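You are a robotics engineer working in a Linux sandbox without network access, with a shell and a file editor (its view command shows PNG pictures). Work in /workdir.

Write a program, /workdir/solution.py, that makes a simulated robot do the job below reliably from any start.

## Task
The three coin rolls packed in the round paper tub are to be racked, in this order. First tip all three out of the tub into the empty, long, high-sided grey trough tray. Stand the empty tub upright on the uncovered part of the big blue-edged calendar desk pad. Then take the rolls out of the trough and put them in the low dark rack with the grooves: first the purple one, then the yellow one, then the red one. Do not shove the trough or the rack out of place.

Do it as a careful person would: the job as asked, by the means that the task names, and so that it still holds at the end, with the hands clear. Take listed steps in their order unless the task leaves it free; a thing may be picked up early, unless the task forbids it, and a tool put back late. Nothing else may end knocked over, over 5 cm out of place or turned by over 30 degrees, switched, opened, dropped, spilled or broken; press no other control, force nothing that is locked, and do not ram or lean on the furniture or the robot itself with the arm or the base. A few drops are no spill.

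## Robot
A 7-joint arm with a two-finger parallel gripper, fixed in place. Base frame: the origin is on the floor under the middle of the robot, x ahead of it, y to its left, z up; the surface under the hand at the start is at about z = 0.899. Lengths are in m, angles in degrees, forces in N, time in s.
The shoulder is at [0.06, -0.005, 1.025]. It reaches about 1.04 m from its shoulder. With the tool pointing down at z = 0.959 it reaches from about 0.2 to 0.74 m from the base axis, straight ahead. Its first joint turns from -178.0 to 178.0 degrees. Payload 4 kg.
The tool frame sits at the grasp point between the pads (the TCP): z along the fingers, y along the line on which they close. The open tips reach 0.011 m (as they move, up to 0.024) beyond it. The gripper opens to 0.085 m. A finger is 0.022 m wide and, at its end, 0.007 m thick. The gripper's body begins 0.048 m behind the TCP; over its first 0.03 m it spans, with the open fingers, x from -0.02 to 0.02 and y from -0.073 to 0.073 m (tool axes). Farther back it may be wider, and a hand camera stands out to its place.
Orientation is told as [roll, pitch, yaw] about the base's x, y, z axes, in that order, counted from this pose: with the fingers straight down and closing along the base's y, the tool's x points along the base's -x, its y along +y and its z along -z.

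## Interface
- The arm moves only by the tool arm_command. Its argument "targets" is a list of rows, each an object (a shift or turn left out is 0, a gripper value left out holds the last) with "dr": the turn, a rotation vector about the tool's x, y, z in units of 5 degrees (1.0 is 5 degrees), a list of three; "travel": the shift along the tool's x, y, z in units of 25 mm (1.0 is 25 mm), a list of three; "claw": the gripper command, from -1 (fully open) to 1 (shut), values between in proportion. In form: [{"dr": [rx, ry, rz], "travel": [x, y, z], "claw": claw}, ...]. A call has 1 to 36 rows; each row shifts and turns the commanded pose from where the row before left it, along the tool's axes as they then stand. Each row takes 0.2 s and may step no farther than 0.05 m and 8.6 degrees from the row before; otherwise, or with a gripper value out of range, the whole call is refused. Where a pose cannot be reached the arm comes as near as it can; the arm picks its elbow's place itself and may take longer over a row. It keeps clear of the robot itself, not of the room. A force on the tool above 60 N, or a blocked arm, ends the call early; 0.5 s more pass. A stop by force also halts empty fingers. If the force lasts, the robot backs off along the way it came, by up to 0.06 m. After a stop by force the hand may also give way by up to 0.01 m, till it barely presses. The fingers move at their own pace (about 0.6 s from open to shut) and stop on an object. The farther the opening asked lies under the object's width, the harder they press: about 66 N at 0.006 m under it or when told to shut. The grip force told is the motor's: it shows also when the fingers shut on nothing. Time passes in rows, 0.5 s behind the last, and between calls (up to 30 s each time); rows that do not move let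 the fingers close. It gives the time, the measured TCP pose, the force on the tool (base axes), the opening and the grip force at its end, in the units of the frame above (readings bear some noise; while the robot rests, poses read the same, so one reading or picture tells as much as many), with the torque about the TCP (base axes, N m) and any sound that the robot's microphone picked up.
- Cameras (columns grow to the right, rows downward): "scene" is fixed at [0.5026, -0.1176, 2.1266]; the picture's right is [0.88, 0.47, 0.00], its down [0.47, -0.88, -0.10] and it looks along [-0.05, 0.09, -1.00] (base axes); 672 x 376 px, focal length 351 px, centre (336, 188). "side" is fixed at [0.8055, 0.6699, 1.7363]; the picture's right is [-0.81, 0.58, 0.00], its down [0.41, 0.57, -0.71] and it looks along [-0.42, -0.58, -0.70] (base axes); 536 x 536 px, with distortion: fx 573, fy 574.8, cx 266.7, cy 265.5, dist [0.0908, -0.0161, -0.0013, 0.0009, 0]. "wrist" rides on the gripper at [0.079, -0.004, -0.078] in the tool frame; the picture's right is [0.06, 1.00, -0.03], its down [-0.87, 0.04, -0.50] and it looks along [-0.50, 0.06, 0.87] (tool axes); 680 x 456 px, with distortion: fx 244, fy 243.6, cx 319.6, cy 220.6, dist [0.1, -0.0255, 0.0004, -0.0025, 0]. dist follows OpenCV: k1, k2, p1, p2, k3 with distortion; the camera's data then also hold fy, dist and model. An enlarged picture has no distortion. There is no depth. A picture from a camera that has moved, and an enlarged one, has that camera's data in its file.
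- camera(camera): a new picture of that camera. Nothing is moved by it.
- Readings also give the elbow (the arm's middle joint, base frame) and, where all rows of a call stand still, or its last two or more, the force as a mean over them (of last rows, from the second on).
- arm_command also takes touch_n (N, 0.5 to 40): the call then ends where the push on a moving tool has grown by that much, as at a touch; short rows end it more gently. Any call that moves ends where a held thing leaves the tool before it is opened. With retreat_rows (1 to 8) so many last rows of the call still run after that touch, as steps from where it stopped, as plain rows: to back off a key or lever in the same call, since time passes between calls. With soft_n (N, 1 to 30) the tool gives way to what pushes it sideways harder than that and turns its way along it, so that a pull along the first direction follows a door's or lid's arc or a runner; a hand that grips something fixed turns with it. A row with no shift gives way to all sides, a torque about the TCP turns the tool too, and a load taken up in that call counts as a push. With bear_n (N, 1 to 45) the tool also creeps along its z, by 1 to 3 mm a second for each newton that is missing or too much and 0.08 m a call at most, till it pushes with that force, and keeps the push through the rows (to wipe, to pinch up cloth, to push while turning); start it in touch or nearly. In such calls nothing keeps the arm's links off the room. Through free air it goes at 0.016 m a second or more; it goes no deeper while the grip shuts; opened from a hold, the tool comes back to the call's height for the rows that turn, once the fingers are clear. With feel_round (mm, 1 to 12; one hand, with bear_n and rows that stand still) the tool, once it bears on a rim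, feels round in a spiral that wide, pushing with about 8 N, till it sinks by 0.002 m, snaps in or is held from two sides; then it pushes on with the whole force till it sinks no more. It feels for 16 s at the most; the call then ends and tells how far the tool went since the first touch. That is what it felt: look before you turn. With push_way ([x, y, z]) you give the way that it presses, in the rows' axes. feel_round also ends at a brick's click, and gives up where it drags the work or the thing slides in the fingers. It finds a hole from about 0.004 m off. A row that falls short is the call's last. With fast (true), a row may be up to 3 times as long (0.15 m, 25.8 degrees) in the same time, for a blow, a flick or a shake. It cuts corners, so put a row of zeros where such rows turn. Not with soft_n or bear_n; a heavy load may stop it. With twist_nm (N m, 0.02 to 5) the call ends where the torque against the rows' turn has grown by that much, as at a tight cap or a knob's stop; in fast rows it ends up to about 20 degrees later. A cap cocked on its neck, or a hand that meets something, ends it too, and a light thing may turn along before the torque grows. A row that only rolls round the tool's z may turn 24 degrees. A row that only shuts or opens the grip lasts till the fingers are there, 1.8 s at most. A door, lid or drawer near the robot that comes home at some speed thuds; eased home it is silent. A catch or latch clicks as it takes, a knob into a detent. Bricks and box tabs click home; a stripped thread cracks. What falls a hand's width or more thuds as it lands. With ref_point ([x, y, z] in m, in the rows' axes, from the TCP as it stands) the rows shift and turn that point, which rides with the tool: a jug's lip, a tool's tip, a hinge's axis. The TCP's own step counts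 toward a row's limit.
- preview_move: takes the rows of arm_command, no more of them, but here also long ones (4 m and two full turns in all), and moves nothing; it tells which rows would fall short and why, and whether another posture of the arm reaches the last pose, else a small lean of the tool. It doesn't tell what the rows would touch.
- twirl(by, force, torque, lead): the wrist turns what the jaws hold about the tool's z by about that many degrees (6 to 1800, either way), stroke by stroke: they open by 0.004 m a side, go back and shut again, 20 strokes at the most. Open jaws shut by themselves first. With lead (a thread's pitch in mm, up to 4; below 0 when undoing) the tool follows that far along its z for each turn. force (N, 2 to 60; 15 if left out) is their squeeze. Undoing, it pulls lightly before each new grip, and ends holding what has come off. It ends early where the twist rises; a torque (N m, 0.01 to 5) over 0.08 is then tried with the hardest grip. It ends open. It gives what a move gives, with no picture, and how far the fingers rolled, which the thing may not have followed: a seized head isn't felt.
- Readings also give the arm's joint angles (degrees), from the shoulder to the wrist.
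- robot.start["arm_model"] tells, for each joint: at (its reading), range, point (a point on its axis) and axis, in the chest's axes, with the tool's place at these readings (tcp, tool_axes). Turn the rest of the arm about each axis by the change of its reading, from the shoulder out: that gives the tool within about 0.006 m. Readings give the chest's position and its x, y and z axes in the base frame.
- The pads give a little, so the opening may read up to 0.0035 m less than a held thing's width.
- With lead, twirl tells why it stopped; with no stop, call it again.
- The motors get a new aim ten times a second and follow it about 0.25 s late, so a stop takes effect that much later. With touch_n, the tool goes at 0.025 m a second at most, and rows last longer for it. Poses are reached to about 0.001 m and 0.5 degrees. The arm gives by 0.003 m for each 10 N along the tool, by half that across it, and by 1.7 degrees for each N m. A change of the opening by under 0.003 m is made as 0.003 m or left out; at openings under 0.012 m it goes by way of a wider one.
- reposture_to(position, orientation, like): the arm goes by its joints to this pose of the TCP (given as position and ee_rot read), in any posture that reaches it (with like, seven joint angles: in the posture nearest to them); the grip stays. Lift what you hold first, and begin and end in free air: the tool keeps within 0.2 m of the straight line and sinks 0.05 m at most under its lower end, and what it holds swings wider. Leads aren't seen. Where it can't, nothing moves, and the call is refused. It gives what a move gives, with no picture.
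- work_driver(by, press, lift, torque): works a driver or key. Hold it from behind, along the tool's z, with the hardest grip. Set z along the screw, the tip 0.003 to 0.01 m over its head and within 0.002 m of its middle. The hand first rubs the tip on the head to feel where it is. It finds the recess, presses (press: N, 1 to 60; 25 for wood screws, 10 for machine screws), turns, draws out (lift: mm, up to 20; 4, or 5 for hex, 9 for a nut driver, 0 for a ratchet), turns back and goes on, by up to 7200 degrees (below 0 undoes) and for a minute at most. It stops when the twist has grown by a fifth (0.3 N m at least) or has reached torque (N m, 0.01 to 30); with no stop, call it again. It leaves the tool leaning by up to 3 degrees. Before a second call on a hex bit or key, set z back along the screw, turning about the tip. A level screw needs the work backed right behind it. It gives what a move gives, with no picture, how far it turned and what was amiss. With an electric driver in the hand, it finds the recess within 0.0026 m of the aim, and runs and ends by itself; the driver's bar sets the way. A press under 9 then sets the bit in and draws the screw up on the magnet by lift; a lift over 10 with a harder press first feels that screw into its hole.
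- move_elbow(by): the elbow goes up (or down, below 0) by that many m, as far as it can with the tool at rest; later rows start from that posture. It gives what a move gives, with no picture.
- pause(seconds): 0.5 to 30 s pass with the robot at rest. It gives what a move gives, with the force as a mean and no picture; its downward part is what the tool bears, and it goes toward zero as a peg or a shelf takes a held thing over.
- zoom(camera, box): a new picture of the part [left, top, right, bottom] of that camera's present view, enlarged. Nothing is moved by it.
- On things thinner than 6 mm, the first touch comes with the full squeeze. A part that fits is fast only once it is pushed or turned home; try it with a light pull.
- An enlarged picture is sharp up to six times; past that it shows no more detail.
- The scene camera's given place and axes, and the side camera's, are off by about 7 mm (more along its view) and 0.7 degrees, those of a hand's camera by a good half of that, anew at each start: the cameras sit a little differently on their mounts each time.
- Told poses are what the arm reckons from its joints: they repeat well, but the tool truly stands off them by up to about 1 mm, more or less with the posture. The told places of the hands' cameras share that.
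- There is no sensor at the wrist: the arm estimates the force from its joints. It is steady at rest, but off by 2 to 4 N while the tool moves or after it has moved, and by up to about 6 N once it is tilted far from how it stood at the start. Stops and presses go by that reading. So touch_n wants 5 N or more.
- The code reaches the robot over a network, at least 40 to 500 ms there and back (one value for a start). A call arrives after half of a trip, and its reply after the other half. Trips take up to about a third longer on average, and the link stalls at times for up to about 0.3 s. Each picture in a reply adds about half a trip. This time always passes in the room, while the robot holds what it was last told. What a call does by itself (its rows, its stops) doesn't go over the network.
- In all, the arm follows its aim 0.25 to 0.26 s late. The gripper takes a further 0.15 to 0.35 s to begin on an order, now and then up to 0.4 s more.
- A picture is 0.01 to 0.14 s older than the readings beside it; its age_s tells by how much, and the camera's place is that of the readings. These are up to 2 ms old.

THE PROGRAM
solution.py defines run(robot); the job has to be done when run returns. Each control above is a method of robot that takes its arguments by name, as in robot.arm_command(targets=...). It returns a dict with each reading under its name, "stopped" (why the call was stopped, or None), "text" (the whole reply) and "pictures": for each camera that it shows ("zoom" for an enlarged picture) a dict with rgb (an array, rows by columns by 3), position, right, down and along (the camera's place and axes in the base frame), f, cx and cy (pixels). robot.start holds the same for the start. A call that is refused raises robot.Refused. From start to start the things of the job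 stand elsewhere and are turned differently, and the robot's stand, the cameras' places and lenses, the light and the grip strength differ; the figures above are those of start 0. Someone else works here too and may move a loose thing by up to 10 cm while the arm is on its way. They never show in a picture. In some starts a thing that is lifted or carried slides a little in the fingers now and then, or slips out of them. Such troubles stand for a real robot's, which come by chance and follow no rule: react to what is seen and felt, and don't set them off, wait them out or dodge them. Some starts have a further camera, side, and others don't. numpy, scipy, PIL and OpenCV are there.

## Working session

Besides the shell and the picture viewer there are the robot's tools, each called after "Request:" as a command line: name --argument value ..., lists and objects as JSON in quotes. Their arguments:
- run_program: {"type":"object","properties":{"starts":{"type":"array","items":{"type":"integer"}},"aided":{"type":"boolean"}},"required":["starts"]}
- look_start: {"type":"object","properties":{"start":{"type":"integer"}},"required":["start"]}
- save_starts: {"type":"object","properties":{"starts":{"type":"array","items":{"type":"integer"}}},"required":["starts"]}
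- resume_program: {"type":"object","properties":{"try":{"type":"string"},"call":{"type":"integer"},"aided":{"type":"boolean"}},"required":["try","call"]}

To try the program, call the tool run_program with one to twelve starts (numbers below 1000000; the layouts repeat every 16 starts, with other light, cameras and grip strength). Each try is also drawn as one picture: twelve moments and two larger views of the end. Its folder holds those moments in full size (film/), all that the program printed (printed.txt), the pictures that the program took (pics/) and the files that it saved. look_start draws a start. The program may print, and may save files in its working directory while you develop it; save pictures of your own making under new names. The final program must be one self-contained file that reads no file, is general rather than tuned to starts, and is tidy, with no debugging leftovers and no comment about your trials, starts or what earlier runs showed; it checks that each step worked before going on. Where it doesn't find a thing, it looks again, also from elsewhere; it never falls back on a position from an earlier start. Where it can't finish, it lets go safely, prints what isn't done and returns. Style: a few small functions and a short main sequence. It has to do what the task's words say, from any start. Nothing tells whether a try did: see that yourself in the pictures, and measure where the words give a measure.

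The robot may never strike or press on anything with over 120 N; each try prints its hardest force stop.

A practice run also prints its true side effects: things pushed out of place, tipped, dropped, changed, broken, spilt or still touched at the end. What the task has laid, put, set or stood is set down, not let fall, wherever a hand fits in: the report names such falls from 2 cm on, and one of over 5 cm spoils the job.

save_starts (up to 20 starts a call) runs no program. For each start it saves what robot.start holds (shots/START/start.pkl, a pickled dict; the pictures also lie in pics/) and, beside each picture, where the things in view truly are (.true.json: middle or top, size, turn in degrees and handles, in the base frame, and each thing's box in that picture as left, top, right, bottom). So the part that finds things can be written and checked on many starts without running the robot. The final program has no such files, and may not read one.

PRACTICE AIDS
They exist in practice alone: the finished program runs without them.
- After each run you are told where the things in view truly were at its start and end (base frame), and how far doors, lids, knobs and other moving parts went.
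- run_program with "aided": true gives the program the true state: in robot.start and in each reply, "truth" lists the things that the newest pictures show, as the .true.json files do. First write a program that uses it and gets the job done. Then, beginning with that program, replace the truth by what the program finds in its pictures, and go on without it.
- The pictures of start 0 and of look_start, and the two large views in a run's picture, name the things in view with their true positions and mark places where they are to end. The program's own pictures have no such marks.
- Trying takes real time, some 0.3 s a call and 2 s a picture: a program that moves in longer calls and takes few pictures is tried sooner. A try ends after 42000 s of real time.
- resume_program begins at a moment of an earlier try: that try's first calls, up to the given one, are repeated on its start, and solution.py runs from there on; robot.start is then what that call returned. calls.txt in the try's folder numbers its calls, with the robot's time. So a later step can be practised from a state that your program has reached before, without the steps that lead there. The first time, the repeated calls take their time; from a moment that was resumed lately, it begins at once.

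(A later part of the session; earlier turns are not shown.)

Request:
run_program --starts '[61,71,72,73,74,75,76,77,78,79,80,81]' --aided true

```text
start 61: the program ran to its end; ended at 268 s after 128 calls; force stops 0; side effects: roll was dropped, not set down; two euro coin roll was let fall 6 cm into its place; picture: runs/036_start61/film.png
truly, at the start (base frame, m): paper tub middle [0.447, 0.193, 0.931], turned -99.0 degrees; narrow tray middle [0.439, -0.038, 0.921], turned 1.0 degrees; desk pad top [0.442, 0.385, 0.899], turned -87.0 degrees; two euro coin roll middle [0.462, 0.191, 0.913], turned -99.0 degrees; coin roll tray middle [0.444, -0.43, 0.905], turned 80.0 degrees; one euro coin roll middle [0.43, 0.196, 0.912], turned 77.0 degrees; five cent coin roll middle [0.444, 0.194, 0.93], turned -100.0 degrees; player card middle [0.581, -0.009, 0.944], turned -87.0 degrees; ok key middle [0.591, 0.108, 0.93], slid to -0.0 (shut 0.0, open 0.002); pay out key middle [0.588, 0.16, 0.93], slid to -0.0 (shut 0.0, open 0.002); player card middle [0.617, -0.007, 0.944], turned -87.0 degrees; plus ten key middle [0.629, 0.11, 0.93], slid to -0.0 (shut 0.0, open 0.002); plus five key middle [0.626, 0.162, 0.93], slid to -0.0 (shut 0.0, open 0.002); player card middle [0.653, -0.005, 0.944], turned -87.0 degrees; zero key middle [0.576, -0.116, 0.916], slid to -0.0 (shut 0.0, open 0.002); one key middle [0.601, -0.114, 0.916], slid to -0.0 (shut 0.0, open 0.002)
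truly, at the end (base frame, m): paper tub middle [0.449, 0.396, 0.934], turned -121.0 degrees; narrow tray middle [0.439, -0.039, 0.921], turned 1.0 degrees; desk pad top [0.442, 0.385, 0.899], turned -87.0 degrees; two euro coin roll middle [0.448, -0.338, 0.914], turned 170.0 degrees; coin roll tray middle [0.444, -0.43, 0.905], turned 80.0 degrees; one euro coin roll middle [0.448, -0.413, 0.913], turned -10.0 degrees; five cent coin roll middle [0.441, -0.446, 0.912], turned 170.0 degrees; ten euro banknote middle [0.616, -0.264, 0.901], its own corners [[0.556, -0.303, 0.901], [0.683, -0.292, 0.901], [0.677, -0.226, 0.901], [0.55, -0.236, 0.901]], 100% lying open; plus key middle [0.581, -0.199, 0.916], slid to -0.0 (shut 0.0, open 0.002); receipt pad middle [0.663, -0.516, 0.899], turned -103.0 degrees; minus key middle [0.607, -0.198, 0.916], slid to -0.0 (shut 0.0, open 0.002); equals key middle [0.579, -0.171, 0.916], slid to -0.0 (shut 0.0, open 0.002); three key middle [0.605, -0.17, 0.916], slid to -0.0 (shut 0.0, open 0.002); times key middle [0.632, -0.196, 0.916], slid to -0.0 (shut 0.0, open 0.002); comma key middle [0.577, -0.144, 0.916], slid to -0.0 (shut 0.0, open 0.002); bell button middle [0.621, -0.681, 0.956], slid to -0.0 (shut 0.0, open 0.005)
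truly, parts that move: ok key slides from 0 (shut) to 2 (open) mm: -0 at the start, -0 to -0 on the way, -0 at the end; pay out key slides from 0 (shut) to 2 (open) mm: -0 at the start, -0 to -0 on the way, -0 at the end; plus ten key slides from 0 (shut) to 2 (open) mm: -0 at the start, -0 to -0 on the way, -0 at the end; plus five key slides from 0 (shut) to 2 (open) mm: -0 at the start, -0 to -0 on the way, -0 at the end; zero key slides from 0 (shut) to 2 (open) mm: -0 at the start, -0 to -0 on the way, -0 at the end; one key slides from 0 (shut) to 2 (open) mm: -0 at the start, -0 to -0 on the way, -0 at the end; comma key slides from 0 (shut) to 2 (open) mm: -0 at the start, -0 to -0 on the way, -0 at the end; equals key slides from 0 (shut) to 2 (open) mm: -0 at the start, -0 to -0 on the way, -0 at the end

start 71: the program ran to its end; ended at 226 s after 114 calls; force stops 0; side effects: none; picture: runs/036_start71/film.png
truly, at the start (base frame, m): paper tub middle [0.477, 0.179, 0.929], turned -84.0 degrees; narrow tray middle [0.393, -0.056, 0.919], turned 8.0 degrees; desk pad top [0.452, 0.367, 0.898], turned -83.0 degrees; two euro coin roll middle [0.491, 0.181, 0.911], turned 95.0 degrees; coin roll tray middle [0.511, -0.576, 0.904], turned -85.0 degrees; one euro coin roll middle [0.461, 0.176, 0.91], turned 95.0 degrees; five cent coin roll middle [0.474, 0.179, 0.929], turned -85.0 degrees; player card middle [0.57, -0.027, 0.942], turned -77.0 degrees; player card middle [0.605, -0.019, 0.942], turned -77.0 degrees; zero key middle [0.589, -0.126, 0.914], slid to -0.0 (shut 0.0, open 0.002); player card middle [0.64, -0.011, 0.942], turned -77.0 degrees; comma key middle [0.594, -0.154, 0.914], slid to -0.0 (shut 0.0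, open 0.002); one key middle [0.615, -0.122, 0.914], slid to -0.0 (shut 0.0, open 0.002); equals key middle [0.598, -0.182, 0.914], slid to -0.0 (shut 0.0, open 0.002); two key middle [0.619, -0.15, 0.914], slid to -0.0 (shut 0.0, open 0.002); ok key middle [0.615, 0.098, 0.928], slid to -0.0 (shut 0.0, open 0.002)
truly, at the end (base frame, m): paper tub middle [0.455, 0.369, 0.932], turned -125.0 degrees; narrow tray middle [0.393, -0.057, 0.919], turned 8.0 degrees; desk pad top [0.452, 0.367, 0.898], turned -83.0 degrees; two euro coin roll middle [0.506, -0.522, 0.912], turned 5.0 degrees; coin roll tray middle [0.511, -0.576, 0.904], turned -85.0 degrees; one euro coin roll middle [0.51, -0.558, 0.911], turned -175.0 degrees; five cent coin roll middle [0.504, -0.487, 0.91], turned 5.0 degrees; bell button middle [0.688, -0.688, 0.954], slid to -0.0 (shut 0.0, open 0.005); desk bell middle [0.688, -0.688, 0.92], turned -83.0 degrees; receipt pad middle [0.696, -0.478, 0.898], turned -113.0 degrees; rubber stamp middle [0.82, -0.567, 0.934], turned -75.0 degrees; ink pad middle [0.818, -0.683, 0.903], turned -83.0 degrees; ten euro banknote middle [0.661, -0.272, 0.899], its own corners [[0.603, -0.314, 0.899], [0.728, -0.296, 0.899], [0.719, -0.23, 0.899], [0.593, -0.248, 0.899]], 100% lying open; plus key middle [0.602, -0.209, 0.914], slid to -0.0 (shut 0.0, open 0.002); minus key middle [0.628, -0.205, 0.914], slid to -0.0 (shut 0.0, open 0.002); equals key middle [0.598, -0.182, 0.914], slid to -0.0 (shut 0.0, open 0.002)
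truly, parts that move: zero key slides from 0 (shut) to 2 (open) mm: -0 at the start, -0 to -0 on the way, -0 at the end; comma key slides from 0 (shut) to 2 (open) mm: -0 at the start, -0 to -0 on the way, -0 at the end; one key slides from 0 (shut) to 2 (open) mm: -0 at the start, -0 to -0 on the way, -0 at the end; equals key slides from 0 (shut) to 2 (open) mm: -0 at the start, -0 to -0 on the way, -0 at the end; two key slides from 0 (shut) to 2 (open) mm: -0 at the start, -0 to -0 on the way, -0 at the end; ok key slides from 0 (shut) to 2 (open) mm: -0 at the start, -0 to -0 on the way, -0 at the end; pay out key slides from 0 (shut) to 2 (open) mm: -0 at the start, -0 to -0 on the way, -0 at the end; plus five key slides from 0 (shut) to 2 (open) mm: -0 at the start, -0 to -0 on the way, -0 at the end

start 72: the program ran to its end; ended at 242 s after 119 calls; force stops 0; side effects: none; picture: runs/036_start72/film.png
truly, at the start (base frame, m): paper tub middle [0.5, 0.171, 0.942], turned -106.0 degrees; narrow tray middle [0.415, -0.054, 0.932], turned -168.0 degrees; desk pad top [0.49, 0.355, 0.91], turned -89.0 degrees; two euro coin roll middle [0.514, 0.168, 0.924], turned 74.0 degrees; coin roll tray middle [0.385, -0.404, 0.916], turned -68.0 degrees; one euro coin roll middle [0.486, 0.175, 0.923], turned 74.0 degrees; five cent coin roll middle [0.498, 0.172, 0.942], turned -106.0 degrees; player card middle [0.573, -0.061, 0.955], turned -78.0 degrees; zero key middle [0.599, -0.152, 0.927], slid to -0.0 (shut 0.0, open 0.002); comma key middle [0.599, -0.18, 0.927], slid to -0.0 (shut 0.0, open 0.002); player card middle [0.608, -0.054, 0.955], turned -78.0 degrees; equals key middle [0.599, -0.208, 0.927], slid to -0.0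 (shut 0.0, open 0.002); plus key middle [0.6, -0.236, 0.927], slid to -0.0 (shut 0.0, open 0.002); one key middle [0.625, -0.152, 0.927], slid to -0.0 (shut 0.0, open 0.002); two key middle [0.625, -0.18, 0.927], slid to -0.0 (shut 0.0, open 0.002); three key middle [0.625, -0.208, 0.927], slid to -0.0 (shut 0.0, open 0.002)
truly, at the end (base frame, m): paper tub middle [0.509, 0.369, 0.945], turned -131.0 degrees; narrow tray middle [0.414, -0.055, 0.932], turned -168.0 degrees; desk pad top [0.49, 0.355, 0.91], turned -89.0 degrees; two euro coin roll middle [0.377, -0.389, 0.925], turned 21.0 degrees; coin roll tray middle [0.385, -0.404, 0.916], turned -68.0 degrees; one euro coin roll middle [0.39, -0.421, 0.923], turned 22.0 degrees; five cent coin roll middle [0.363, -0.354, 0.922], turned -158.0 degrees; plus key middle [0.6, -0.236, 0.927], slid to -0.0 (shut 0.0, open 0.002); ten euro banknote middle [0.632, -0.303, 0.912], its own corners [[0.57, -0.339, 0.911], [0.697, -0.334, 0.911], [0.695, -0.267, 0.911], [0.568, -0.272, 0.911]], 100% lying open; equals key middle [0.599, -0.208, 0.927], slid to -0.0 (shut 0.0, open 0.002); minus key middle [0.626, -0.236, 0.927], slid to -0.0 (shut 0.0, open 0.002); comma key middle [0.599, -0.18, 0.927], slid to -0.0 (shut 0.0, open 0.002); receipt pad middle [0.67, -0.533, 0.91], turned -46.0 degrees; three key middle [0.625, -0.208, 0.927], slid to -0.0 (shut 0.0, open 0.002); times key middle [0.652, -0.236, 0.927], slid to -0.0 (shut 0.0, open 0.002); zero key middle [0.599, -0.152, 0.927], slid to -0.0 (shut 0.0, open 0.002)
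truly, parts that move: zero key slides from 0 (shut) to 2 (open) mm: -0 at the start, -0 to -0 on the way, -0 at the end; comma key slides from 0 (shut) to 2 (open) mm: -0 at the start, -0 to -0 on the way, -0 at the end; equals key slides from 0 (shut) to 2 (open) mm: -0 at the start, -0 to -0 on the way, -0 at the end; plus key slides from 0 (shut) to 2 (open) mm: -0 at the start, -0 to -0 on the way, -0 at the end; one key slides from 0 (shut) to 2 (open) mm: -0 at the start, -0 to -0 on the way, -0 at the end; two key slides from 0 (shut) to 2 (open) mm: -0 at the start, -0 to -0 on the way, -0 at the end; three key slides from 0 (shut) to 2 (open) mm: -0 at the start, -0 to -0 on the way, -0 at the end; pay out key slides from 0 (shut) to 2 (open) mm: -0 at the start, -0 to -0 on the way, -0 at the end

start 73: the program ran to its end; ended at 241 s after 113 calls; force stops 0; side effects: roll was dropped, not set down; one euro coin roll was let fall 6 cm into its place; picture: runs/036_start73/film.png
truly, at the start (base frame, m): paper tub middle [0.493, 0.175, 0.927], turned -78.0 degrees; narrow tray middle [0.493, -0.052, 0.917], turned 12.0 degrees; desk pad top [0.478, 0.354, 0.895], turned -83.0 degrees; two euro coin roll middle [0.507, 0.178, 0.909], turned 102.0 degrees; coin roll tray middle [0.502, -0.405, 0.901], turned 88.0 degrees; one euro coin roll middle [0.479, 0.172, 0.908], turned 102.0 degrees; five cent coin roll middle [0.49, 0.174, 0.927], turned -78.0 degrees; player card middle [0.641, -0.031, 0.94], turned -83.0 degrees; ok key middle [0.643, 0.086, 0.926], slid to -0.0 (shut 0.0, open 0.002); pay out key middle [0.637, 0.138, 0.926], slid to -0.0 (shut 0.0, open 0.002); player card middle [0.676, -0.027, 0.94], turned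 -83.0 degrees; plus ten key middle [0.681, 0.091, 0.926], slid to -0.0 (shut 0.0, open 0.002); zero key middle [0.636, -0.129, 0.912], slid to -0.0 (shut 0.0, open 0.002); plus five key middle [0.675, 0.142, 0.926], slid to -0.0 (shut 0.0, open 0.002); player card middle [0.712, -0.023, 0.94], turned -83.0 degrees; comma key middle [0.64, -0.157, 0.912], slid to -0.0 (shut 0.0, open 0.002)
truly, at the end (base frame, m): paper tub middle [0.461, 0.377, 0.93], turned -123.0 degrees; narrow tray middle [0.494, -0.055, 0.917], turned 13.0 degrees; desk pad top [0.478, 0.354, 0.895], turned -83.0 degrees; two euro coin roll middle [0.502, -0.389, 0.91], turned -2.0 degrees; coin roll tray middle [0.502, -0.404, 0.901], turned 88.0 degrees; one euro coin roll middle [0.517, -0.269, 0.908], turned -2.0 degrees; five cent coin roll middle [0.501, -0.415, 0.908], turned 178.0 degrees; plus key middle [0.647, -0.212, 0.912], slid to -0.0 (shut 0.0, open 0.002); ten euro banknote middle [0.692, -0.284, 0.897], its own corners [[0.634, -0.326, 0.897], [0.759, -0.308, 0.897], [0.75, -0.241, 0.897], [0.624, -0.26, 0.897]], 100% lying open; equals key middle [0.643, -0.184, 0.912], slid to -0.0 (shut 0.0, open 0.002); minus key middle [0.673, -0.209, 0.912], slid to -0.0 (shut 0.0, open 0.002); comma key middle [0.64, -0.157, 0.912], slid to -0.0 (shut 0.0, open 0.002); three key middle [0.669, -0.181, 0.912], slid to -0.0 (shut 0.0, open 0.002); times key middle [0.698, -0.206, 0.912], slid to -0.0 (shut 0.0, open 0.002); receipt pad middle [0.693, -0.599, 0.895], turned -89.0 degrees; two key middle [0.665, -0.153, 0.912], slid to -0.0 (shut 0.0, open 0.002)
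truly, parts that move: ok key slides from 0 (shut) to 2 (open) mm: -0 at the start, -0 to -0 on the way, -0 at the end; pay out key slides from 0 (shut) to 2 (open) mm: -0 at the start, -0 to -0 on the way, -0 at the end; plus ten key slides from 0 (shut) to 2 (open) mm: -0 at the start, -0 to -0 on the way, -0 at the end; zero key slides from 0 (shut) to 2 (open) mm: -0 at the start, -0 to -0 on the way, -0 at the end; plus five key slides from 0 (shut) to 2 (open) mm: -0 at the start, -0 to -0 on the way, -0 at the end; comma key slides from 0 (shut) to 2 (open) mm: -0 at the start, -0 to -0 on the way, -0 at the end; one key slides from 0 (shut) to 2 (open) mm: -0 at the start, -0 to -0 on the way, -0 at the end; equals key slides from 0 (shut) to 2 (open) mm: -0 at the start, -0 to -0 on the way, -0 at the end

start 74: the program ran to its end; ended at 253 s after 117 calls; force stops 0; side effects: none; picture: runs/036_start74/film.png
truly, at the start (base frame, m): paper tub middle [0.452, 0.166, 0.943], turned -73.0 degrees; narrow tray middle [0.393, -0.018, 0.933], turned 100.0 degrees; desk pad top [0.446, 0.344, 0.912], turned -85.0 degrees; two euro coin roll middle [0.465, 0.17, 0.925], turned 107.0 degrees; coin roll tray middle [0.486, -0.384, 0.918], turned -81.0 degrees; one euro coin roll middle [0.439, 0.162, 0.924], turned 107.0 degrees; five cent coin roll middle [0.45, 0.165, 0.944], turned -73.0 degrees; pay out key middle [0.599, 0.123, 0.942], slid to -0.0 (shut 0.0, open 0.002)
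truly, at the end (base frame, m): paper tub middle [0.458, 0.376, 0.946], turned -126.0 degrees; narrow tray middle [0.392, -0.023, 0.933], turned 100.0 degrees; desk pad top [0.446, 0.344, 0.912], turned -85.0 degrees; two euro coin roll middle [0.486, -0.369, 0.926], turned 9.0 degrees; coin roll tray middle [0.487, -0.384, 0.918], turned -81.0 degrees; one euro coin roll middle [0.493, -0.406, 0.925], turned 9.0 degrees; five cent coin roll middle [0.479, -0.328, 0.924], turned -170.0 degrees; ten euro banknote middle [0.642, -0.299, 0.913], its own corners [[0.583, -0.34, 0.913], [0.709, -0.325, 0.913], [0.701, -0.259, 0.913], [0.575, -0.274, 0.913]], 100% lying open; plus key middle [0.615, -0.232, 0.928], slid to -0.0 (shut 0.0, open 0.002); equals key middle [0.612, -0.204, 0.928], slid to -0.0 (shut 0.0, open 0.002); minus key middle [0.641, -0.229, 0.928], slid to -0.0 (shut 0.0, open 0.002); comma key middle [0.609, -0.177, 0.928], slid to -0.0 (shut 0.0, open 0.002); three key middle [0.638, -0.201, 0.928], slid to -0.0 (shut 0.0, open 0.002); times key middle [0.667, -0.226, 0.928], slid to -0.0 (shut 0.0, open 0.002); two key middle [0.635, -0.174, 0.928], slid to -0.0 (shut 0.0, open 0.002); zero key middle [0.605, -0.149, 0.928], slid to -0.0 (shut 0.0, open 0.002)
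truly, parts that move: pay out key slides from 0 (shut) to 2 (open) mm: -0 at the start, -0 to -0 on the way, -0 at the end; plus five key slides from 0 (shut) to 2 (open) mm: -0 at the start, -0 to -0 on the way, -0 at the end; ok key slides from 0 (shut) to 2 (open) mm: -0 at the start, -0 to -0 on the way, -0 at the end; plus ten key slides from 0 (shut) to 2 (open) mm: -0 at the start, -0 to -0 on the way, -0 at the end; zero key slides from 0 (shut) to 2 (open) mm: -0 at the start, -0 to -0 on the way, -0 at the end; comma key slides from 0 (shut) to 2 (open) mm: -0 at the start, -0 to -0 on the way, -0 at the end; one key slides from 0 (shut) to 2 (open) mm: -0 at the start, -0 to -0 on the way, -0 at the end; plus key slides from 0 (shut) to 2 (open) mm: -0 at the start, -0 to -0 on the way, -0 at the end

start 75: the program ran to its end; ended at 246 s after 104 calls; force stops 0; side effects: none; picture: runs/036_start75/film.png
truly, at the start (base frame, m): paper tub middle [0.509, 0.095, 0.942], turned -101.0 degrees; narrow tray middle [0.469, -0.127, 0.932], turned -10.0 degrees; desk pad top [0.526, 0.286, 0.911], turned -95.0 degrees; two euro coin roll middle [0.523, 0.093, 0.925], turned 79.0 degrees; coin roll tray middle [0.368, -0.459, 0.917], turned -51.0 degrees; one euro coin roll middle [0.496, 0.098, 0.923], turned 79.0 degrees; five cent coin roll middle [0.508, 0.096, 0.943], turned -101.0 degrees; player card middle [0.608, -0.124, 0.956], turned -95.0 degrees; ok key middle [0.634, -0.01, 0.941], slid to -0.0 (shut 0.0, open 0.002); player card middle [0.644, -0.127, 0.956], turned -95.0 degrees; pay out key middle [0.639, 0.042, 0.941], slid to -0.0 (shut 0.0, open 0.002); zero key middle [0.589, -0.22, 0.927], slid to -0.0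 (shut 0.0, open 0.002); plus ten key middle [0.672, -0.013, 0.941], slid to -0.0 (shut 0.0, open 0.002); player card middle [0.68, -0.13, 0.956], turned -95.0 degrees; plus five key middle [0.677, 0.039, 0.941], slid to -0.0 (shut 0.0, open 0.002); comma key middle [0.588, -0.248, 0.927], slid to -0.0 (shut 0.0, open 0.002)
truly, at the end (base frame, m): paper tub middle [0.532, 0.313, 0.946], turned -135.0 degrees; narrow tray middle [0.469, -0.128, 0.932], turned -10.0 degrees; desk pad top [0.526, 0.286, 0.911], turned -95.0 degrees; two euro coin roll middle [0.354, -0.442, 0.925], turned 39.0 degrees; coin roll tray middle [0.368, -0.459, 0.917], turned -51.0 degrees; one euro coin roll middle [0.38, -0.471, 0.924], turned 39.0 degrees; five cent coin roll middle [0.309, -0.385, 0.923], turned 38.0 degrees; ten euro banknote middle [0.607, -0.382, 0.913], its own corners [[0.542, -0.412, 0.912], [0.668, -0.419, 0.912], [0.672, -0.352, 0.912], [0.545, -0.345, 0.912]], 100% lying open; plus key middle [0.584, -0.304, 0.927], slid to -0.0 (shut 0.0, open 0.002); equals key middle [0.586, -0.276, 0.927], slid to -0.0 (shut 0.0, open 0.002); minus key middle [0.61, -0.306, 0.927], slid to -0.0 (shut 0.0, open 0.002); three key middle [0.612, -0.278, 0.927], slid to -0.0 (shut 0.0, open 0.002); comma key middle [0.588, -0.248, 0.927], slid to -0.0 (shut 0.0, open 0.002); times key middle [0.636, -0.307, 0.927], slid to -0.0 (shut 0.0, open 0.002); two key middle [0.614, -0.25, 0.927], slid to -0.0 (shut 0.0, open 0.002); six key middle [0.638, -0.279, 0.927], slid to -0.0 (shut 0.0, open 0.002)
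truly, parts that move: ok key slides from 0 (shut) to 2 (open) mm: -0 at the start, -0 to -0 on the way, -0 at the end; pay out key slides from 0 (shut) to 2 (open) mm: -0 at the start, -0 to -0 on the way, -0 at the end; zero key slides from 0 (shut) to 2 (open) mm: -0 at the start, -0 to -0 on the way, -0 at the end; plus ten key slides from 0 (shut) to 2 (open) mm: -0 at the start, -0 to -0 on the way, -0 at the end; plus five key slides from 0 (shut) to 2 (open) mm: -0 at the start, -0 to -0 on the way, -0 at the end; comma key slides from 0 (shut) to 2 (open) mm: -0 at the start, -0 to -0 on the way, -0 at the end; one key slides from 0 (shut) to 2 (open) mm: -0 at the start, -0 to -0 on the way, -0 at the end; equals key slides from 0 (shut) to 2 (open) mm: -0 at the start, -0 to -0 on the way, -0 at the end

start 76: the program ran to its end; ended at 257 s after 120 calls; force stops 0; side effects: none; picture: runs/036_start76/film.png
truly, at the start (base frame, m): paper tub middle [0.495, 0.183, 0.935], turned -68.0 degrees; narrow tray middle [0.42, -0.083, 0.925], turned 91.0 degrees; desk pad top [0.482, 0.368, 0.903], turned -86.0 degrees; two euro coin roll middle [0.508, 0.189, 0.917], turned 112.0 degrees; coin roll tray middle [0.503, -0.555, 0.909], turned -75.0 degrees; one euro coin roll middle [0.479, 0.176, 0.916], turned 108.0 degrees; five cent coin roll middle [0.493, 0.173, 0.937], turned 129.0 degrees; player card middle [0.621, -0.009, 0.948], turned -91.0 degrees; ok key middle [0.633, 0.091, 0.934], slid to -0.0 (shut 0.0, open 0.002); pay out key middle [0.629, 0.143, 0.934], slid to -0.0 (shut 0.0, open 0.002); player card middle [0.657, -0.01, 0.948], turned -91.0 degrees; plus ten key middle [0.671, 0.094, 0.934], slid to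 -0.0 (shut 0.0, open 0.002); plus five key middle [0.667, 0.146, 0.934], slid to -0.0 (shut 0.0, open 0.002); player card middle [0.693, -0.011, 0.948], turned -91.0 degrees; zero key middle [0.618, -0.132, 0.92], slid to -0.0 (shut 0.0, open 0.002); card rack middle [0.691, -0.011, 0.913], turned -91.0 degrees
truly, at the end (base frame, m): paper tub middle [0.52, 0.358, 0.938], turned -143.0 degrees; narrow tray middle [0.421, -0.096, 0.925], turned 91.0 degrees; desk pad top [0.482, 0.368, 0.903], turned -86.0 degrees; two euro coin roll middle [0.486, -0.497, 0.917], turned 15.0 degrees; coin roll tray middle [0.503, -0.555, 0.909], turned -75.0 degrees; one euro coin roll middle [0.498, -0.538, 0.916], turned 15.0 degrees; five cent coin roll middle [0.478, -0.466, 0.915], turned 15.0 degrees; bell button middle [0.668, -0.697, 0.96], slid to -0.0 (shut 0.0, open 0.005); receipt pad middle [0.686, -0.547, 0.903], turned -62.0 degrees; desk bell middle [0.668, -0.697, 0.926], turned -86.0 degrees; ten euro banknote middle [0.66, -0.281, 0.905], its own corners [[0.6, -0.32, 0.904], [0.727, -0.308, 0.904], [0.72, -0.242, 0.904], [0.594, -0.253, 0.904]], 100% lying open; rubber stamp middle [0.806, -0.583, 0.939], turned -78.0 degrees; ink pad middle [0.798, -0.699, 0.908], turned -86.0 degrees; plus key middle [0.624, -0.216, 0.92], slid to -0.0 (shut 0.0, open 0.002); minus key middle [0.65, -0.214, 0.92], slid to -0.0 (shut 0.0, open 0.002); equals key middle [0.622, -0.188, 0.92], slid to -0.0 (shut 0.0, open 0.002)
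truly, parts that move: ok key slides from 0 (shut) to 2 (open) mm: -0 at the start, -0 to -0 on the way, -0 at the end; pay out key slides from 0 (shut) to 2 (open) mm: -0 at the start, -0 to -0 on the way, -0 at the end; plus ten key slides from 0 (shut) to 2 (open) mm: -0 at the start, -0 to -0 on the way, -0 at the end; plus five key slides from 0 (shut) to 2 (open) mm: -0 at the start, -0 to -0 on the way, -0 at the end; zero key slides from 0 (shut) to 2 (open) mm: -0 at the start, -0 to -0 on the way, -0 at the end; comma key slides from 0 (shut) to 2 (open) mm: -0 at the start, -0 to -0 on the way, -0 at the end; one key slides from 0 (shut) to 2 (open) mm: -0 at the start, -0 to -0 on the way, -0 at the end; equals key slides from 0 (shut) to 2 (open) mm: -0 at the start, -0 to -0 on the way, -0 at the end

start 77: the program ran to its end; ended at 255 s after 119 calls; force stops 0; side effects: none; picture: runs/036_start77/film.png
truly, at the start (base frame, m): paper tub middle [0.447, 0.193, 0.931], turned -99.0 degrees; narrow tray middle [0.439, -0.038, 0.921], turned 1.0 degrees; desk pad top [0.442, 0.385, 0.899], turned -87.0 degrees; two euro coin roll middle [0.466, 0.191, 0.914], turned -99.0 degrees; coin roll tray middle [0.444, -0.43, 0.905], turned 80.0 degrees; one euro coin roll middle [0.43, 0.196, 0.912], turned 77.0 degrees; five cent coin roll middle [0.446, 0.193, 0.928], turned -101.0 degrees; player card middle [0.581, -0.009, 0.944], turned -87.0 degrees; ok key middle [0.591, 0.108, 0.93], slid to -0.0 (shut 0.0, open 0.002); player card middle [0.617, -0.007, 0.944], turned -87.0 degrees; pay out key middle [0.588, 0.16, 0.93], slid to -0.0 (shut 0.0, open 0.002); zero key middle [0.576, -0.116, 0.916], slid to -0.0 (shut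 0.0, open 0.002); plus ten key middle [0.629, 0.11, 0.93], slid to -0.0 (shut 0.0, open 0.002); player card middle [0.653, -0.005, 0.944], turned -87.0 degrees; plus five key middle [0.626, 0.162, 0.93], slid to -0.0 (shut 0.0, open 0.002); comma key middle [0.577, -0.144, 0.916], slid to -0.0 (shut 0.0, open 0.002)
truly, at the end (base frame, m): paper tub middle [0.461, 0.41, 0.934], turned -121.0 degrees; narrow tray middle [0.439, -0.042, 0.921], turned 1.0 degrees; desk pad top [0.442, 0.385, 0.899], turned -87.0 degrees; two euro coin roll middle [0.448, -0.412, 0.913], turned 170.0 degrees; coin roll tray middle [0.444, -0.43, 0.905], turned 80.0 degrees; one euro coin roll middle [0.44, -0.449, 0.913], turned -10.0 degrees; five cent coin roll middle [0.453, -0.376, 0.911], turned 170.0 degrees; ten euro banknote middle [0.616, -0.264, 0.901], its own corners [[0.556, -0.303, 0.901], [0.683, -0.292, 0.901], [0.677, -0.226, 0.901], [0.55, -0.236, 0.901]], 100% lying open; plus key middle [0.581, -0.199, 0.916], slid to -0.0 (shut 0.0, open 0.002); receipt pad middle [0.663, -0.516, 0.899], turned -103.0 degrees; minus key middle [0.607, -0.198, 0.916], slid to -0.0 (shut 0.0, open 0.002); equals key middle [0.579, -0.171, 0.916], slid to -0.0 (shut 0.0, open 0.002); bell button middle [0.621, -0.681, 0.956], slid to -0.0 (shut 0.0, open 0.005); three key middle [0.605, -0.17, 0.916], slid to -0.0 (shut 0.0, open 0.002); times key middle [0.632, -0.196, 0.916], slid to -0.0 (shut 0.0, open 0.002); comma key middle [0.577, -0.144, 0.916], slid to -0.0 (shut 0.0, open 0.002)
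truly, parts that move: ok key slides from 0 (shut) to 2 (open) mm: -0 at the start, -0 to -0 on the way, -0 at the end; pay out key slides from 0 (shut) to 2 (open) mm: -0 at the start, -0 to -0 on the way, -0 at the end; zero key slides from 0 (shut) to 2 (open) mm: -0 at the start, -0 to -0 on the way, -0 at the end; plus ten key slides from 0 (shut) to 2 (open) mm: -0 at the start, -0 to -0 on the way, -0 at the end; plus five key slides from 0 (shut) to 2 (open) mm: -0 at the start, -0 to -0 on the way, -0 at the end; comma key slides from 0 (shut) to 2 (open) mm: -0 at the start, -0 to -0 on the way, -0 at the end; one key slides from 0 (shut) to 2 (open) mm: -0 at the start, -0 to -0 on the way, -0 at the end; equals key slides from 0 (shut) to 2 (open) mm: -0 at the start, -0 to -0 on the way, -0 at the end

start 78: the program ran to its end; ended at 180 s after 102 calls; force stops 0; side effects: none; picture: runs/036_start78/film.png
truly, at the start (base frame, m): paper tub middle [0.499, 0.083, 0.934], turned -85.0 degrees; narrow tray middle [0.394, -0.066, 0.924], turned 65.0 degrees; desk pad top [0.506, 0.265, 0.902], turned -96.0 degrees; two euro coin roll middle [0.513, 0.084, 0.916], turned 95.0 degrees; coin roll tray middle [0.321, -0.401, 0.908], turned 91.0 degrees; one euro coin roll middle [0.485, 0.081, 0.915], turned 95.0 degrees; five cent coin roll middle [0.497, 0.082, 0.934], turned -85.0 degrees; ok key middle [0.609, -0.033, 0.933], slid to -0.0 (shut 0.0, open 0.002); pay out key middle [0.614, 0.018, 0.933], slid to -0.0 (shut 0.0, open 0.002); player card middle [0.588, -0.158, 0.947], turned -93.0 degrees; plus ten key middle [0.646, -0.037, 0.933], slid to -0.0 (shut 0.0, open 0.002); plus five key middle [0.652, 0.015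, 0.933], slid to -0.0 (shut 0.0, open 0.002); player card middle [0.624, -0.16, 0.947], turned -93.0 degrees; player card middle [0.66, -0.162, 0.947], turned -93.0 degrees; card terminal middle [0.679, -0.014, 0.927], turned -96.0 degrees; zero key middle [0.557, -0.251, 0.919], slid to -0.0 (shut 0.0, open 0.002)
truly, at the end (base frame, m): paper tub middle [0.532, 0.299, 0.937], turned -133.0 degrees; narrow tray middle [0.39, -0.072, 0.924], turned 65.0 degrees; desk pad top [0.506, 0.265, 0.902], turned -96.0 degrees; two euro coin roll middle [0.321, -0.389, 0.917], turned 1.0 degrees; coin roll tray middle [0.321, -0.402, 0.908], turned 91.0 degrees; one euro coin roll middle [0.32, -0.426, 0.916], turned 1.0 degrees; five cent coin roll middle [0.319, -0.34, 0.914], turned -179.0 degrees; plus key middle [0.549, -0.335, 0.919], slid to -0.0 (shut 0.0, open 0.002); equals key middle [0.552, -0.307, 0.919], slid to -0.0 (shut 0.0, open 0.002); ten euro banknote middle [0.574, -0.405, 0.904], its own corners [[0.508, -0.433, 0.904], [0.635, -0.443, 0.904], [0.64, -0.376, 0.904], [0.513, -0.367, 0.904]], 100% lying open; comma key middle [0.555, -0.279, 0.919], slid to -0.0 (shut 0.0, open 0.002); minus key middle [0.575, -0.337, 0.919], slid to -0.0 (shut 0.0, open 0.002); three key middle [0.578, -0.31, 0.919], slid to -0.0 (shut 0.0, open 0.002); receipt pad middle [0.501, -0.631, 0.902], turned -117.0 degrees; zero key middle [0.557, -0.251, 0.919], slid to -0.0 (shut 0.0, open 0.002); two key middle [0.58, -0.282, 0.919], slid to -0.0 (shut 0.0, open 0.002)
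truly, parts that move: ok key slides from 0 (shut) to 2 (open) mm: -0 at the start, -0 to -0 on the way, -0 at the end; pay out key slides from 0 (shut) to 2 (open) mm: -0 at the start, -0 to -0 on the way, -0 at the end; plus ten key slides from 0 (shut) to 2 (open) mm: -0 at the start, -0 to -0 on the way, -0 at the end; plus five key slides from 0 (shut) to 2 (open) mm: -0 at the start, -0 to -0 on the way, -0 at the end; zero key slides from 0 (shut) to 2 (open) mm: -0 at the start, -0 to -0 on the way, -0 at the end; comma key slides from 0 (shut) to 2 (open) mm: -0 at the start, -0 to -0 on the way, -0 at the end; one key slides from 0 (shut) to 2 (open) mm: -0 at the start, -0 to -0 on the way, -0 at the end; equals key slides from 0 (shut) to 2 (open) mm: -0 at the start, -0 to -0 on the way, -0 at the end

start 79: the program ran to its end; ended at 202 s after 108 calls; force stops 0; side effects: none; picture: runs/036_start79/film.png
truly, at the start (base frame, m): paper tub middle [0.546, 0.17, 0.925], turned -103.0 degrees; narrow tray middle [0.486, -0.051, 0.915], turned 3.0 degrees; desk pad top [0.55, 0.35, 0.894], turned -94.0 degrees; two euro coin roll middle [0.56, 0.167, 0.907], turned -103.0 degrees; coin roll tray middle [0.416, -0.442, 0.9], turned 109.0 degrees; one euro coin roll middle [0.528, 0.172, 0.906], turned 85.0 degrees; five cent coin roll middle [0.543, 0.172, 0.924], turned -100.0 degrees
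truly, at the end (base frame, m): paper tub middle [0.565, 0.366, 0.928], turned -135.0 degrees; narrow tray middle [0.486, -0.051, 0.915], turned 3.0 degrees; desk pad top [0.55, 0.35, 0.894], turned -94.0 degrees; two euro coin roll middle [0.413, -0.427, 0.908], turned -161.0 degrees; coin roll tray middle [0.416, -0.442, 0.9], turned 109.0 degrees; one euro coin roll middle [0.435, -0.5, 0.907], turned 19.0 degrees; five cent coin roll middle [0.384, -0.349, 0.906], turned -161.0 degrees; receipt pad middle [0.634, -0.542, 0.894], turned -49.0 degrees; ten euro banknote middle [0.636, -0.317, 0.895], its own corners [[0.571, -0.348, 0.895], [0.698, -0.354, 0.895], [0.701, -0.287, 0.895], [0.574, -0.281, 0.895]], 100% lying open; plus key middle [0.609, -0.248, 0.91], slid to -0.0 (shut 0.0, open 0.002); minus key middle [0.635, -0.25, 0.91], slid to -0.0 (shut 0.0, open 0.002); equals key middle [0.611, -0.22, 0.91], slid to -0.0 (shut 0.0, open 0.002); desk bell middle [0.586, -0.731, 0.916], turned -94.0 degrees; three key middle [0.637, -0.222, 0.91], slid to -0.0 (shut 0.0, open 0.002); times key middle [0.661, -0.252, 0.91], slid to -0.0 (shut 0.0, open 0.002); comma key middle [0.613, -0.192, 0.91], slid to -0.0 (shut 0.0, open 0.002)
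truly, parts that move: pay out key slides from 0 (shut) to 2 (open) mm: -0 at the start, -0 to -0 on the way, -0 at the end; plus five key slides from 0 (shut) to 2 (open) mm: -0 at the start, -0 to -0 on the way, -0 at the end; ok key slides from 0 (shut) to 2 (open) mm: -0 at the start, -0 to -0 on the way, -0 at the end; plus ten key slides from 0 (shut) to 2 (open) mm: -0 at the start, -0 to -0 on the way, -0 at the end; zero key slides from 0 (shut) to 2 (open) mm: -0 at the start, -0 to -0 on the way, -0 at the end; comma key slides from 0 (shut) to 2 (open) mm: -0 at the start, -0 to -0 on the way, -0 at the end; one key slides from 0 (shut) to 2 (open) mm: -0 at the start, -0 to -0 on the way, -0 at the end; equals key slides from 0 (shut) to 2 (open) mm: -0 at the start, -0 to -0 on the way, -0 at the end

start 80: the program ran to its end; ended at 208 s after 110 calls; force stops 0; side effects: none; picture: runs/036_start80/film.png
truly, at the start (base frame, m): paper tub middle [0.472, 0.217, 0.934], turned -92.0 degrees; narrow tray middle [0.402, 0.0, 0.924], turned 16.0 degrees; desk pad top [0.463, 0.399, 0.902], turned -88.0 degrees; two euro coin roll middle [0.488, 0.218, 0.916], turned 95.0 degrees; coin roll tray middle [0.441, -0.396, 0.908], turned 87.0 degrees; one euro coin roll middle [0.457, 0.218, 0.915], turned -87.0 degrees; five cent coin roll middle [0.471, 0.216, 0.933], turned -86.0 degrees; pay out key middle [0.603, 0.169, 0.933], slid to -0.0 (shut 0.0, open 0.002); ok key middle [0.604, 0.117, 0.933], slid to -0.0 (shut 0.0, open 0.002); player card middle [0.558, 0.021, 0.947], turned -99.0 degrees; plus five key middle [0.641, 0.17, 0.933], slid to -0.0 (shut 0.0, open 0.002); plus ten key middle [0.642, 0.118, 0.932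], slid to -0.0 (shut 0.0, open 0.002); player card middle [0.594, 0.015, 0.947], turned -99.0 degrees; player card middle [0.629, 0.009, 0.947], turned -99.0 degrees; card terminal middle [0.671, 0.145, 0.927], turned -88.0 degrees; card rack middle [0.627, 0.009, 0.912], turned -99.0 degrees
truly, at the end (base frame, m): paper tub middle [0.473, 0.402, 0.937], turned -129.0 degrees; narrow tray middle [0.402, -0.001, 0.924], turned 16.0 degrees; desk pad top [0.464, 0.399, 0.902], turned -88.0 degrees; two euro coin roll middle [0.439, -0.377, 0.917], turned -3.0 degrees; coin roll tray middle [0.441, -0.396, 0.908], turned 87.0 degrees; one euro coin roll middle [0.44, -0.416, 0.915], turned 177.0 degrees; five cent coin roll middle [0.443, -0.339, 0.914], turned 178.0 degrees; ten euro banknote middle [0.619, -0.256, 0.904], its own corners [[0.557, -0.293, 0.903], [0.684, -0.285, 0.903], [0.68, -0.218, 0.903], [0.553, -0.226, 0.903]], 100% lying open; plus key middle [0.585, -0.19, 0.918], slid to -0.0 (shut 0.0, open 0.002); equals key middle [0.584, -0.162, 0.919], slid to -0.0 (shut 0.0, open 0.002); minus key middle [0.611, -0.189, 0.919], slid to -0.0 (shut 0.0, open 0.002); receipt pad middle [0.646, -0.556, 0.902], turned -103.0 degrees; three key middle [0.61, -0.161, 0.918], slid to -0.0 (shut 0.0, open 0.002); comma key middle [0.583, -0.134, 0.919], slid to -0.0 (shut 0.0, open 0.002); times key middle [0.637, -0.188, 0.918], slid to -0.0 (shut 0.0, open 0.002); six key middle [0.636, -0.16, 0.918], slid to -0.0 (shut 0.0, open 0.002)
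truly, parts that move: pay out key slides from 0 (shut) to 2 (open) mm: -0 at the start, -0 to -0 on the way, -0 at the end; ok key slides from 0 (shut) to 2 (open) mm: -0 at the start, -0 to -0 on the way, -0 at the end; plus five key slides from 0 (shut) to 2 (open) mm: -0 at the start, -0 to -0 on the way, -0 at the end; plus ten key slides from 0 (shut) to 2 (open) mm: -0 at the start, -0 to -0 on the way, -0 at the end; zero key slides from 0 (shut) to 2 (open) mm: -0 at the start, -0 to -0 on the way, -0 at the end; comma key slides from 0 (shut) to 2 (open) mm: -0 at the start, -0 to -0 on the way, -0 at the end; equals key slides from 0 (shut) to 2 (open) mm: -0 at the start, -0 to -0 on the way, -0 at the end; one key slides from 0 (shut) to 2 (open) mm: -0 at the start, -0 to -0 on the way, -0 at the end

start 81: the program ran to its end; ended at 247 s after 132 calls; force stops 0; side effects: none; picture: runs/036_start81/film.png
truly, at the start (base frame, m): paper tub middle [0.531, 0.15, 0.933], turned -77.0 degrees; narrow tray middle [0.468, -0.068, 0.922], turned -7.0 degrees; desk pad top [0.536, 0.336, 0.901], turned -94.0 degrees; two euro coin roll middle [0.545, 0.153, 0.915], turned 103.0 degrees; coin roll tray middle [0.393, -0.59, 0.907], turned 98.0 degrees; one euro coin roll middle [0.518, 0.147, 0.914], turned 103.0 degrees; five cent coin roll middle [0.529, 0.15, 0.933], turned -77.0 degrees; player card middle [0.601, -0.083, 0.946], turned -88.0 degrees; pay out key middle [0.65, 0.092, 0.931], slid to -0.0 (shut 0.0, open 0.002); ok key middle [0.646, 0.041, 0.931], slid to -0.0 (shut 0.0, open 0.002); player card middle [0.637, -0.082, 0.946], turned -88.0 degrees; plus five key middle [0.688, 0.089, 0.931], slid to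 -0.0 (shut 0.0, open 0.002); plus ten key middle [0.683, 0.038, 0.931], slid to -0.0 (shut 0.0, open 0.002); player card middle [0.673, -0.081, 0.946], turned -88.0 degrees
truly, at the end (base frame, m): paper tub middle [0.554, 0.33, 0.936], turned -133.0 degrees; narrow tray middle [0.468, -0.068, 0.922], turned -7.0 degrees; desk pad top [0.536, 0.336, 0.901], turned -94.0 degrees; two euro coin roll middle [0.392, -0.567, 0.915], turned 8.0 degrees; coin roll tray middle [0.393, -0.59, 0.907], turned 98.0 degrees; one euro coin roll middle [0.382, -0.493, 0.914], turned 8.0 degrees; five cent coin roll middle [0.387, -0.542, 0.913], turned -172.0 degrees; bell button middle [0.567, -0.745, 0.958], slid to -0.0 (shut 0.0, open 0.005); desk bell middle [0.567, -0.745, 0.923], turned -94.0 degrees; receipt pad middle [0.607, -0.565, 0.901], turned -109.0 degrees; ink pad middle [0.696, -0.765, 0.906], turned -94.0 degrees; rubber stamp middle [0.72, -0.651, 0.937], turned -86.0 degrees; ten euro banknote middle [0.619, -0.332, 0.903], its own corners [[0.554, -0.362, 0.902], [0.681, -0.368, 0.902], [0.685, -0.301, 0.902], [0.558, -0.295, 0.902]], 100% lying open
truly, parts that move: pay out key slides from 0 (shut) to 2 (open) mm: -0 at the start, -0 to -0 on the way, -0 at the end; ok key slides from 0 (shut) to 2 (open) mm: -0 at the start, -0 to -0 on the way, -0 at the end; plus five key slides from 0 (shut) to 2 (open) mm: -0 at the start, -0 to -0 on the way, -0 at the end; plus ten key slides from 0 (shut) to 2 (open) mm: -0 at the start, -0 to -0 on the way, -0 at the end; zero key slides from 0 (shut) to 2 (open) mm: -0 at the start, -0 to -0 on the way, -0 at the end; comma key slides from 0 (shut) to 2 (open) mm: -0 at the start, -0 to -0 on the way,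 -0 at the end; one key slides from 0 (shut) to 2 (open) mm: -0 at the start, -0 to -0 on the way, -0 at the end; equals key slides from 0 (shut) to 2 (open) mm: -0 at the start, -0 to -0 on the way, -0 at the end
```

```bash
cd /workdir; python dev/sm.py 036
```

```text
== 036_start61
109.0 E grasps purple 0 None in trough [(p, [-114, -3, 17], 94), (y, [-88, -4, 16], 90), (r, [-137, -4, 15], 90)]
130.7 NUDGED purple
158.1     moved purple [0.443, -0.151, 0.975] -> [0.453, -0.256, 0.91] yaw 178.0 tilt 23
158.1   #67 arm_co 10 [0.4627, -0.2657, 0.9883] w 0.0 g 22 F [0.3, 1.4, 0.2] STOP stopped in row 5: the held thing left the tool; the commanded pose is now the measured one
181.8     moved purple [0.452, -0.256, 0.975] -> [0.448, -0.338, 0.914] yaw 170.0 tilt 168
181.8   #82 arm_co 6 [0.447, -0.3799, 0.9874] w 0.0351 g 3 F [0.7, 1.6, -0.1] STOP stopped in row 5: the held thing left the tool; the commanded pose is now the measured one
267.9 real 293 grip 68 tilts 0 0 0 80 113 4 4 4 4 refused 0 previews 0 {'trough': (1.4, 0.94), 'tub': (0.9, 1.0), 'rack': (0.6, 1.0), 'roll1': (6.2, 0.78), 'roll2': (1.4, 0.78)}
== 036_start71
101.6 E grasps purple 344 (end, open 14, held, ([ 0. , 0. , 13.8]), lean 0, wrist -59) in trough [(p, [-89, -10, 17], 92), (y, [-116, -13, 16], 93), (r, [-138, -13, 15], 92)]
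225.8 real 256 grip 58 tilts 0 0 1 80 114 2 1 1 1 refused 6 previews 2 {'trough': (4.8, 0.96), 'tub': (0.7, 1.0), 'rack': (0.3, 1.0), 'roll1': (2.5, 0.97), 'roll2': (0.7, 0.71)}
== 036_start72
104.8 E grasps purple 202 (end, open 8, held, ([ 0. , 0. , 13.8]), lean 0, wrist -50) in trough [(p, [-90, 16, 17], 96), (y, [-114, -5, 16], 97), (r, [-136, -30, 15], 96)]
182.2 E grasps red 16 (TIP, open 3, held, ([ 0. , 0. , 25.3]), lean 44, wrist 37) in trough [(p, [-318, 107, 17], 99), (y, [-353, 101, 16], 101), (r, [-135, -30, 15], 93)]
201.8 NUDGED red
241.6 real 280 grip 26 tilts 0 0 0 80 113 2 2 2 2 refused 1 previews 1 {'trough': (1.9, 0.88), 'tub': (1.1, 0.98), 'rack': (1.3, 1.0), 'roll1': (1.8, 1.0), 'roll2': (1.8, 0.78)}
== 036_start73
107.5 E grasps purple 634 (end, open 14, held, ([ 0. , 0. , 13.8]), lean 0, wrist -87) in trough [(p, [60, 0, 17], 81), (y, [-46, 37, 16], 57), (r, [-138, -28, 15], 90)]
170.0     moved yellow [0.468, -0.104, 0.967] -> [0.517, -0.269, 0.908] yaw -2.0 tilt 150
170.0   #73 arm_co 14 [0.5186, -0.3347, 0.9829] w 0.0 g 59 F [-2.4, 0.3, -0.7] STOP stopped in row 10: the held thing left the tool; the commanded pose is now the measured one
178.5 E grasps red 10 (TIP, open 3, held, ([ 0. , 0. , 25.3]), lean 44, wrist 32) in trough [(p, [-332, 66, 17], 75), (y, [-217, 24, 16], 76), (r, [-138, -29, 15], 90)]
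196.6   #89 arm_co 1 [0.518, -0.1465, 0.9295] w 0.0 g 55 F [-1.9, 0.6, 0.1] STOP stopped in row 1: the held thing left the tool; the commanded pose is now the measured one
198.9 NUDGED red
240.8 real 284 grip 76 tilts 0 1 1 80 113 4 4 4 4 refused 0 previews 0 {'trough': (2.3, 0.96), 'tub': (0.8, 1.0), 'rack': (1.7, 1.0), 'roll1': (3.1, 0.97), 'roll2': (1.9, 0.76)}
== 036_start74
119.7 E grasps purple 294 (end, open 14, held, ([ 0. , 0. , 13.8]), lean 0, wrist -85) in trough [(p, [-3, 52, 17], 1), (y, [-1, -57, 16], 0), (r, [0, -31, 15], 1)]
161.3 E grasps yellow 0 None in trough [(p, [33, -359, 17], 179), (y, [-1, -57, 16], 180), (r, [0, -31, 15], 1)]
177.8 NUDGED yellow
252.6 real 275 grip 70 tilts 1 1 1 80 113 2 2 2 2 refused 0 previews 0 {'trough': (2.5, 0.96), 'tub': (1.1, 1.0), 'rack': (1.3, 1.0), 'roll1': (1.4, 0.92), 'roll2': (1.4, 0.76)}
== 036_start75
116.7 E grasps purple 678 (end, open 14, held, ([ 0. , 0. , 13.8]), lean 0, wrist -89) in trough [(p, [38, -1, 17], 88), (y, [-137, 4, 16], 90), (r, [-71, 19, 15], 72)]
245.0 real 279 grip 90 tilts 0 0 1 80 113 1 1 1 2 refused 1 previews 1 {'trough': (2.2, 0.95), 'tub': (0.3, 1.0), 'rack': (2.4, 1.0), 'roll1': (1.2, 0.97), 'roll2': (1.2, 0.75)}
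== 036_start76
 81.3     moved trough [0.42, -0.083, 0.925] -> [0.421, -0.096, 0.925] yaw 91.0 tilt 0
128.9 E grasps purple 522 (end, open 14, held, ([ 0. , 0. , 13.8]), lean 0, wrist -69) in trough [(p, [-4, -27, 17], 0), (y, [-2, 30, 16], 0), (r, [-1, -59, 15], 179)]
256.8 real 267 grip 32 tilts 0 0 1 80 114 1 1 1 1 refused 9 previews 9 {'trough': (1.3, 0.96), 'tub': (1.0, 1.0), 'rack': (0.2, 1.0), 'roll1': (0.7, 1.0), 'roll2': (0.5, 0.78)}
== 036_start77
107.7 E grasps purple 364 (end, open 14, held, ([ 3. , 0. , 13.8]), lean 0, wrist -66) in trough [(p, [-88, -2, 17], 95), (y, [-115, -8, 16], 98), (r, [-136, -34, 15], 97)]
191.2 E grasps red 22 (TIP, open 3, held, ([ 0. , 0. , 25.3]), lean 44, wrist 26) in trough [(p, [-374, -6, 17], 79), (y, [-411, 3, 16], 79), (r, [-134, -34, 15], 95)]
212.7 NUDGED red
254.4 real 286 grip 43 tilts 0 0 0 80 113 2 1 1 4 refused 1 previews 1 {'trough': (1.0, 0.96), 'tub': (0.5, 1.0), 'rack': (0.8, 1.0), 'roll1': (3.3, 0.86), 'roll2': (1.1, 0.71)}
== 036_start78
 63.3     moved trough [0.394, -0.066, 0.924] -> [0.391, -0.072, 0.924] yaw 65.0 tilt 0
 92.0 E grasps purple 304 (end, open 14, held, ([-3. , 0. , 13.8]), lean 0, wrist 81) in trough [(p, [3, 33, 17], 178), (y, [-7, -51, 16], 0), (r, [17, 57, 15], 179)]
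180.2 real 238 grip 55 tilts 1 4 8 81 113 10 13 13 12 refused 0 previews 0 {'trough': (3.3, 0.99), 'tub': (0.9, 1.0), 'rack': (1.2, 1.0), 'roll1': (1.8, 0.94), 'roll2': (1.6, 0.83)}
== 036_start79
 86.2     moved tub [0.566, 0.37, 0.928] -> [0.565, 0.366, 0.928] yaw -135.0 tilt 0
101.6 E grasps purple 674 (end, open 14, held, ([ 0. , 0. , 13.8]), lean 0, wrist -85) in trough [(p, [24, -1, 17], 88), (y, [-85, 32, 16], 63), (r, [-124, 30, 15], 64)]
201.4 real 235 grip 67 tilts 0 0 1 80 114 5 5 5 5 refused 3 previews 3 {'trough': (2.2, 0.77), 'tub': (1.5, 1.0), 'rack': (1.5, 1.0), 'roll1': (1.9, 0.97), 'roll2': (1.9, 0.67)}
== 036_start80
104.3 E grasps purple 680 (end, open 14, held, ([ 0. , 0. , 13.8]), lean 0, wrist -77) in trough [(p, [23, 0, 17], 91), (y, [-113, -2, 16], 90), (r, [-138, -6, 15], 92)]
208.3 real 237 grip 85 tilts 1 1 1 80 114 2 2 1 1 refused 4 previews 3 {'trough': (1.2, 0.93), 'tub': (0.7, 1.0), 'rack': (1.0, 1.0), 'roll1': (3.1, 0.92), 'roll2': (1.7, 0.71)}
== 036_start81
101.9 E grasps purple 600 (end, open 14, held, ([ 0. , 0. , 13.8]), lean 0, wrist -82) in trough [(p, [-61, 2, 17], 88), (y, [-102, 23, 16], 80), (r, [-132, 9, 15], 90)]
140.5 E grasps yellow 60 (TIP, open 3, held, ([ 0. , 0. , 22.2]), lean 24, wrist 6) in trough [(p, [-505, 12, 17], 105), (y, [-102, 23, 16], 80), (r, [-132, 9, 15], 90)]
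157.9 NUDGED yellow
208.5     moved red [0.442, -0.195, 0.913] -> [0.441, -0.2, 0.913] yaw 173.0 tilt 70
208.5   #109 arm_co 5 [0.441, -0.1957, 0.9893] w 0.0412 g 3 F [-0.3, 0.2, 0.1] STOP stopped in row 5: the held thing left the tool; the commanded pose is now the measured one
247.0 real 289 grip 39 tilts 0 0 1 80 113 2 1 4 4 refused 1 previews 1 {'trough': (1.8, 0.99), 'tub': (1.3, 1.0), 'rack': (0.5, 1.0), 'roll1': (1.7, 0.94), 'roll2': (1.6, 0.78)}
```

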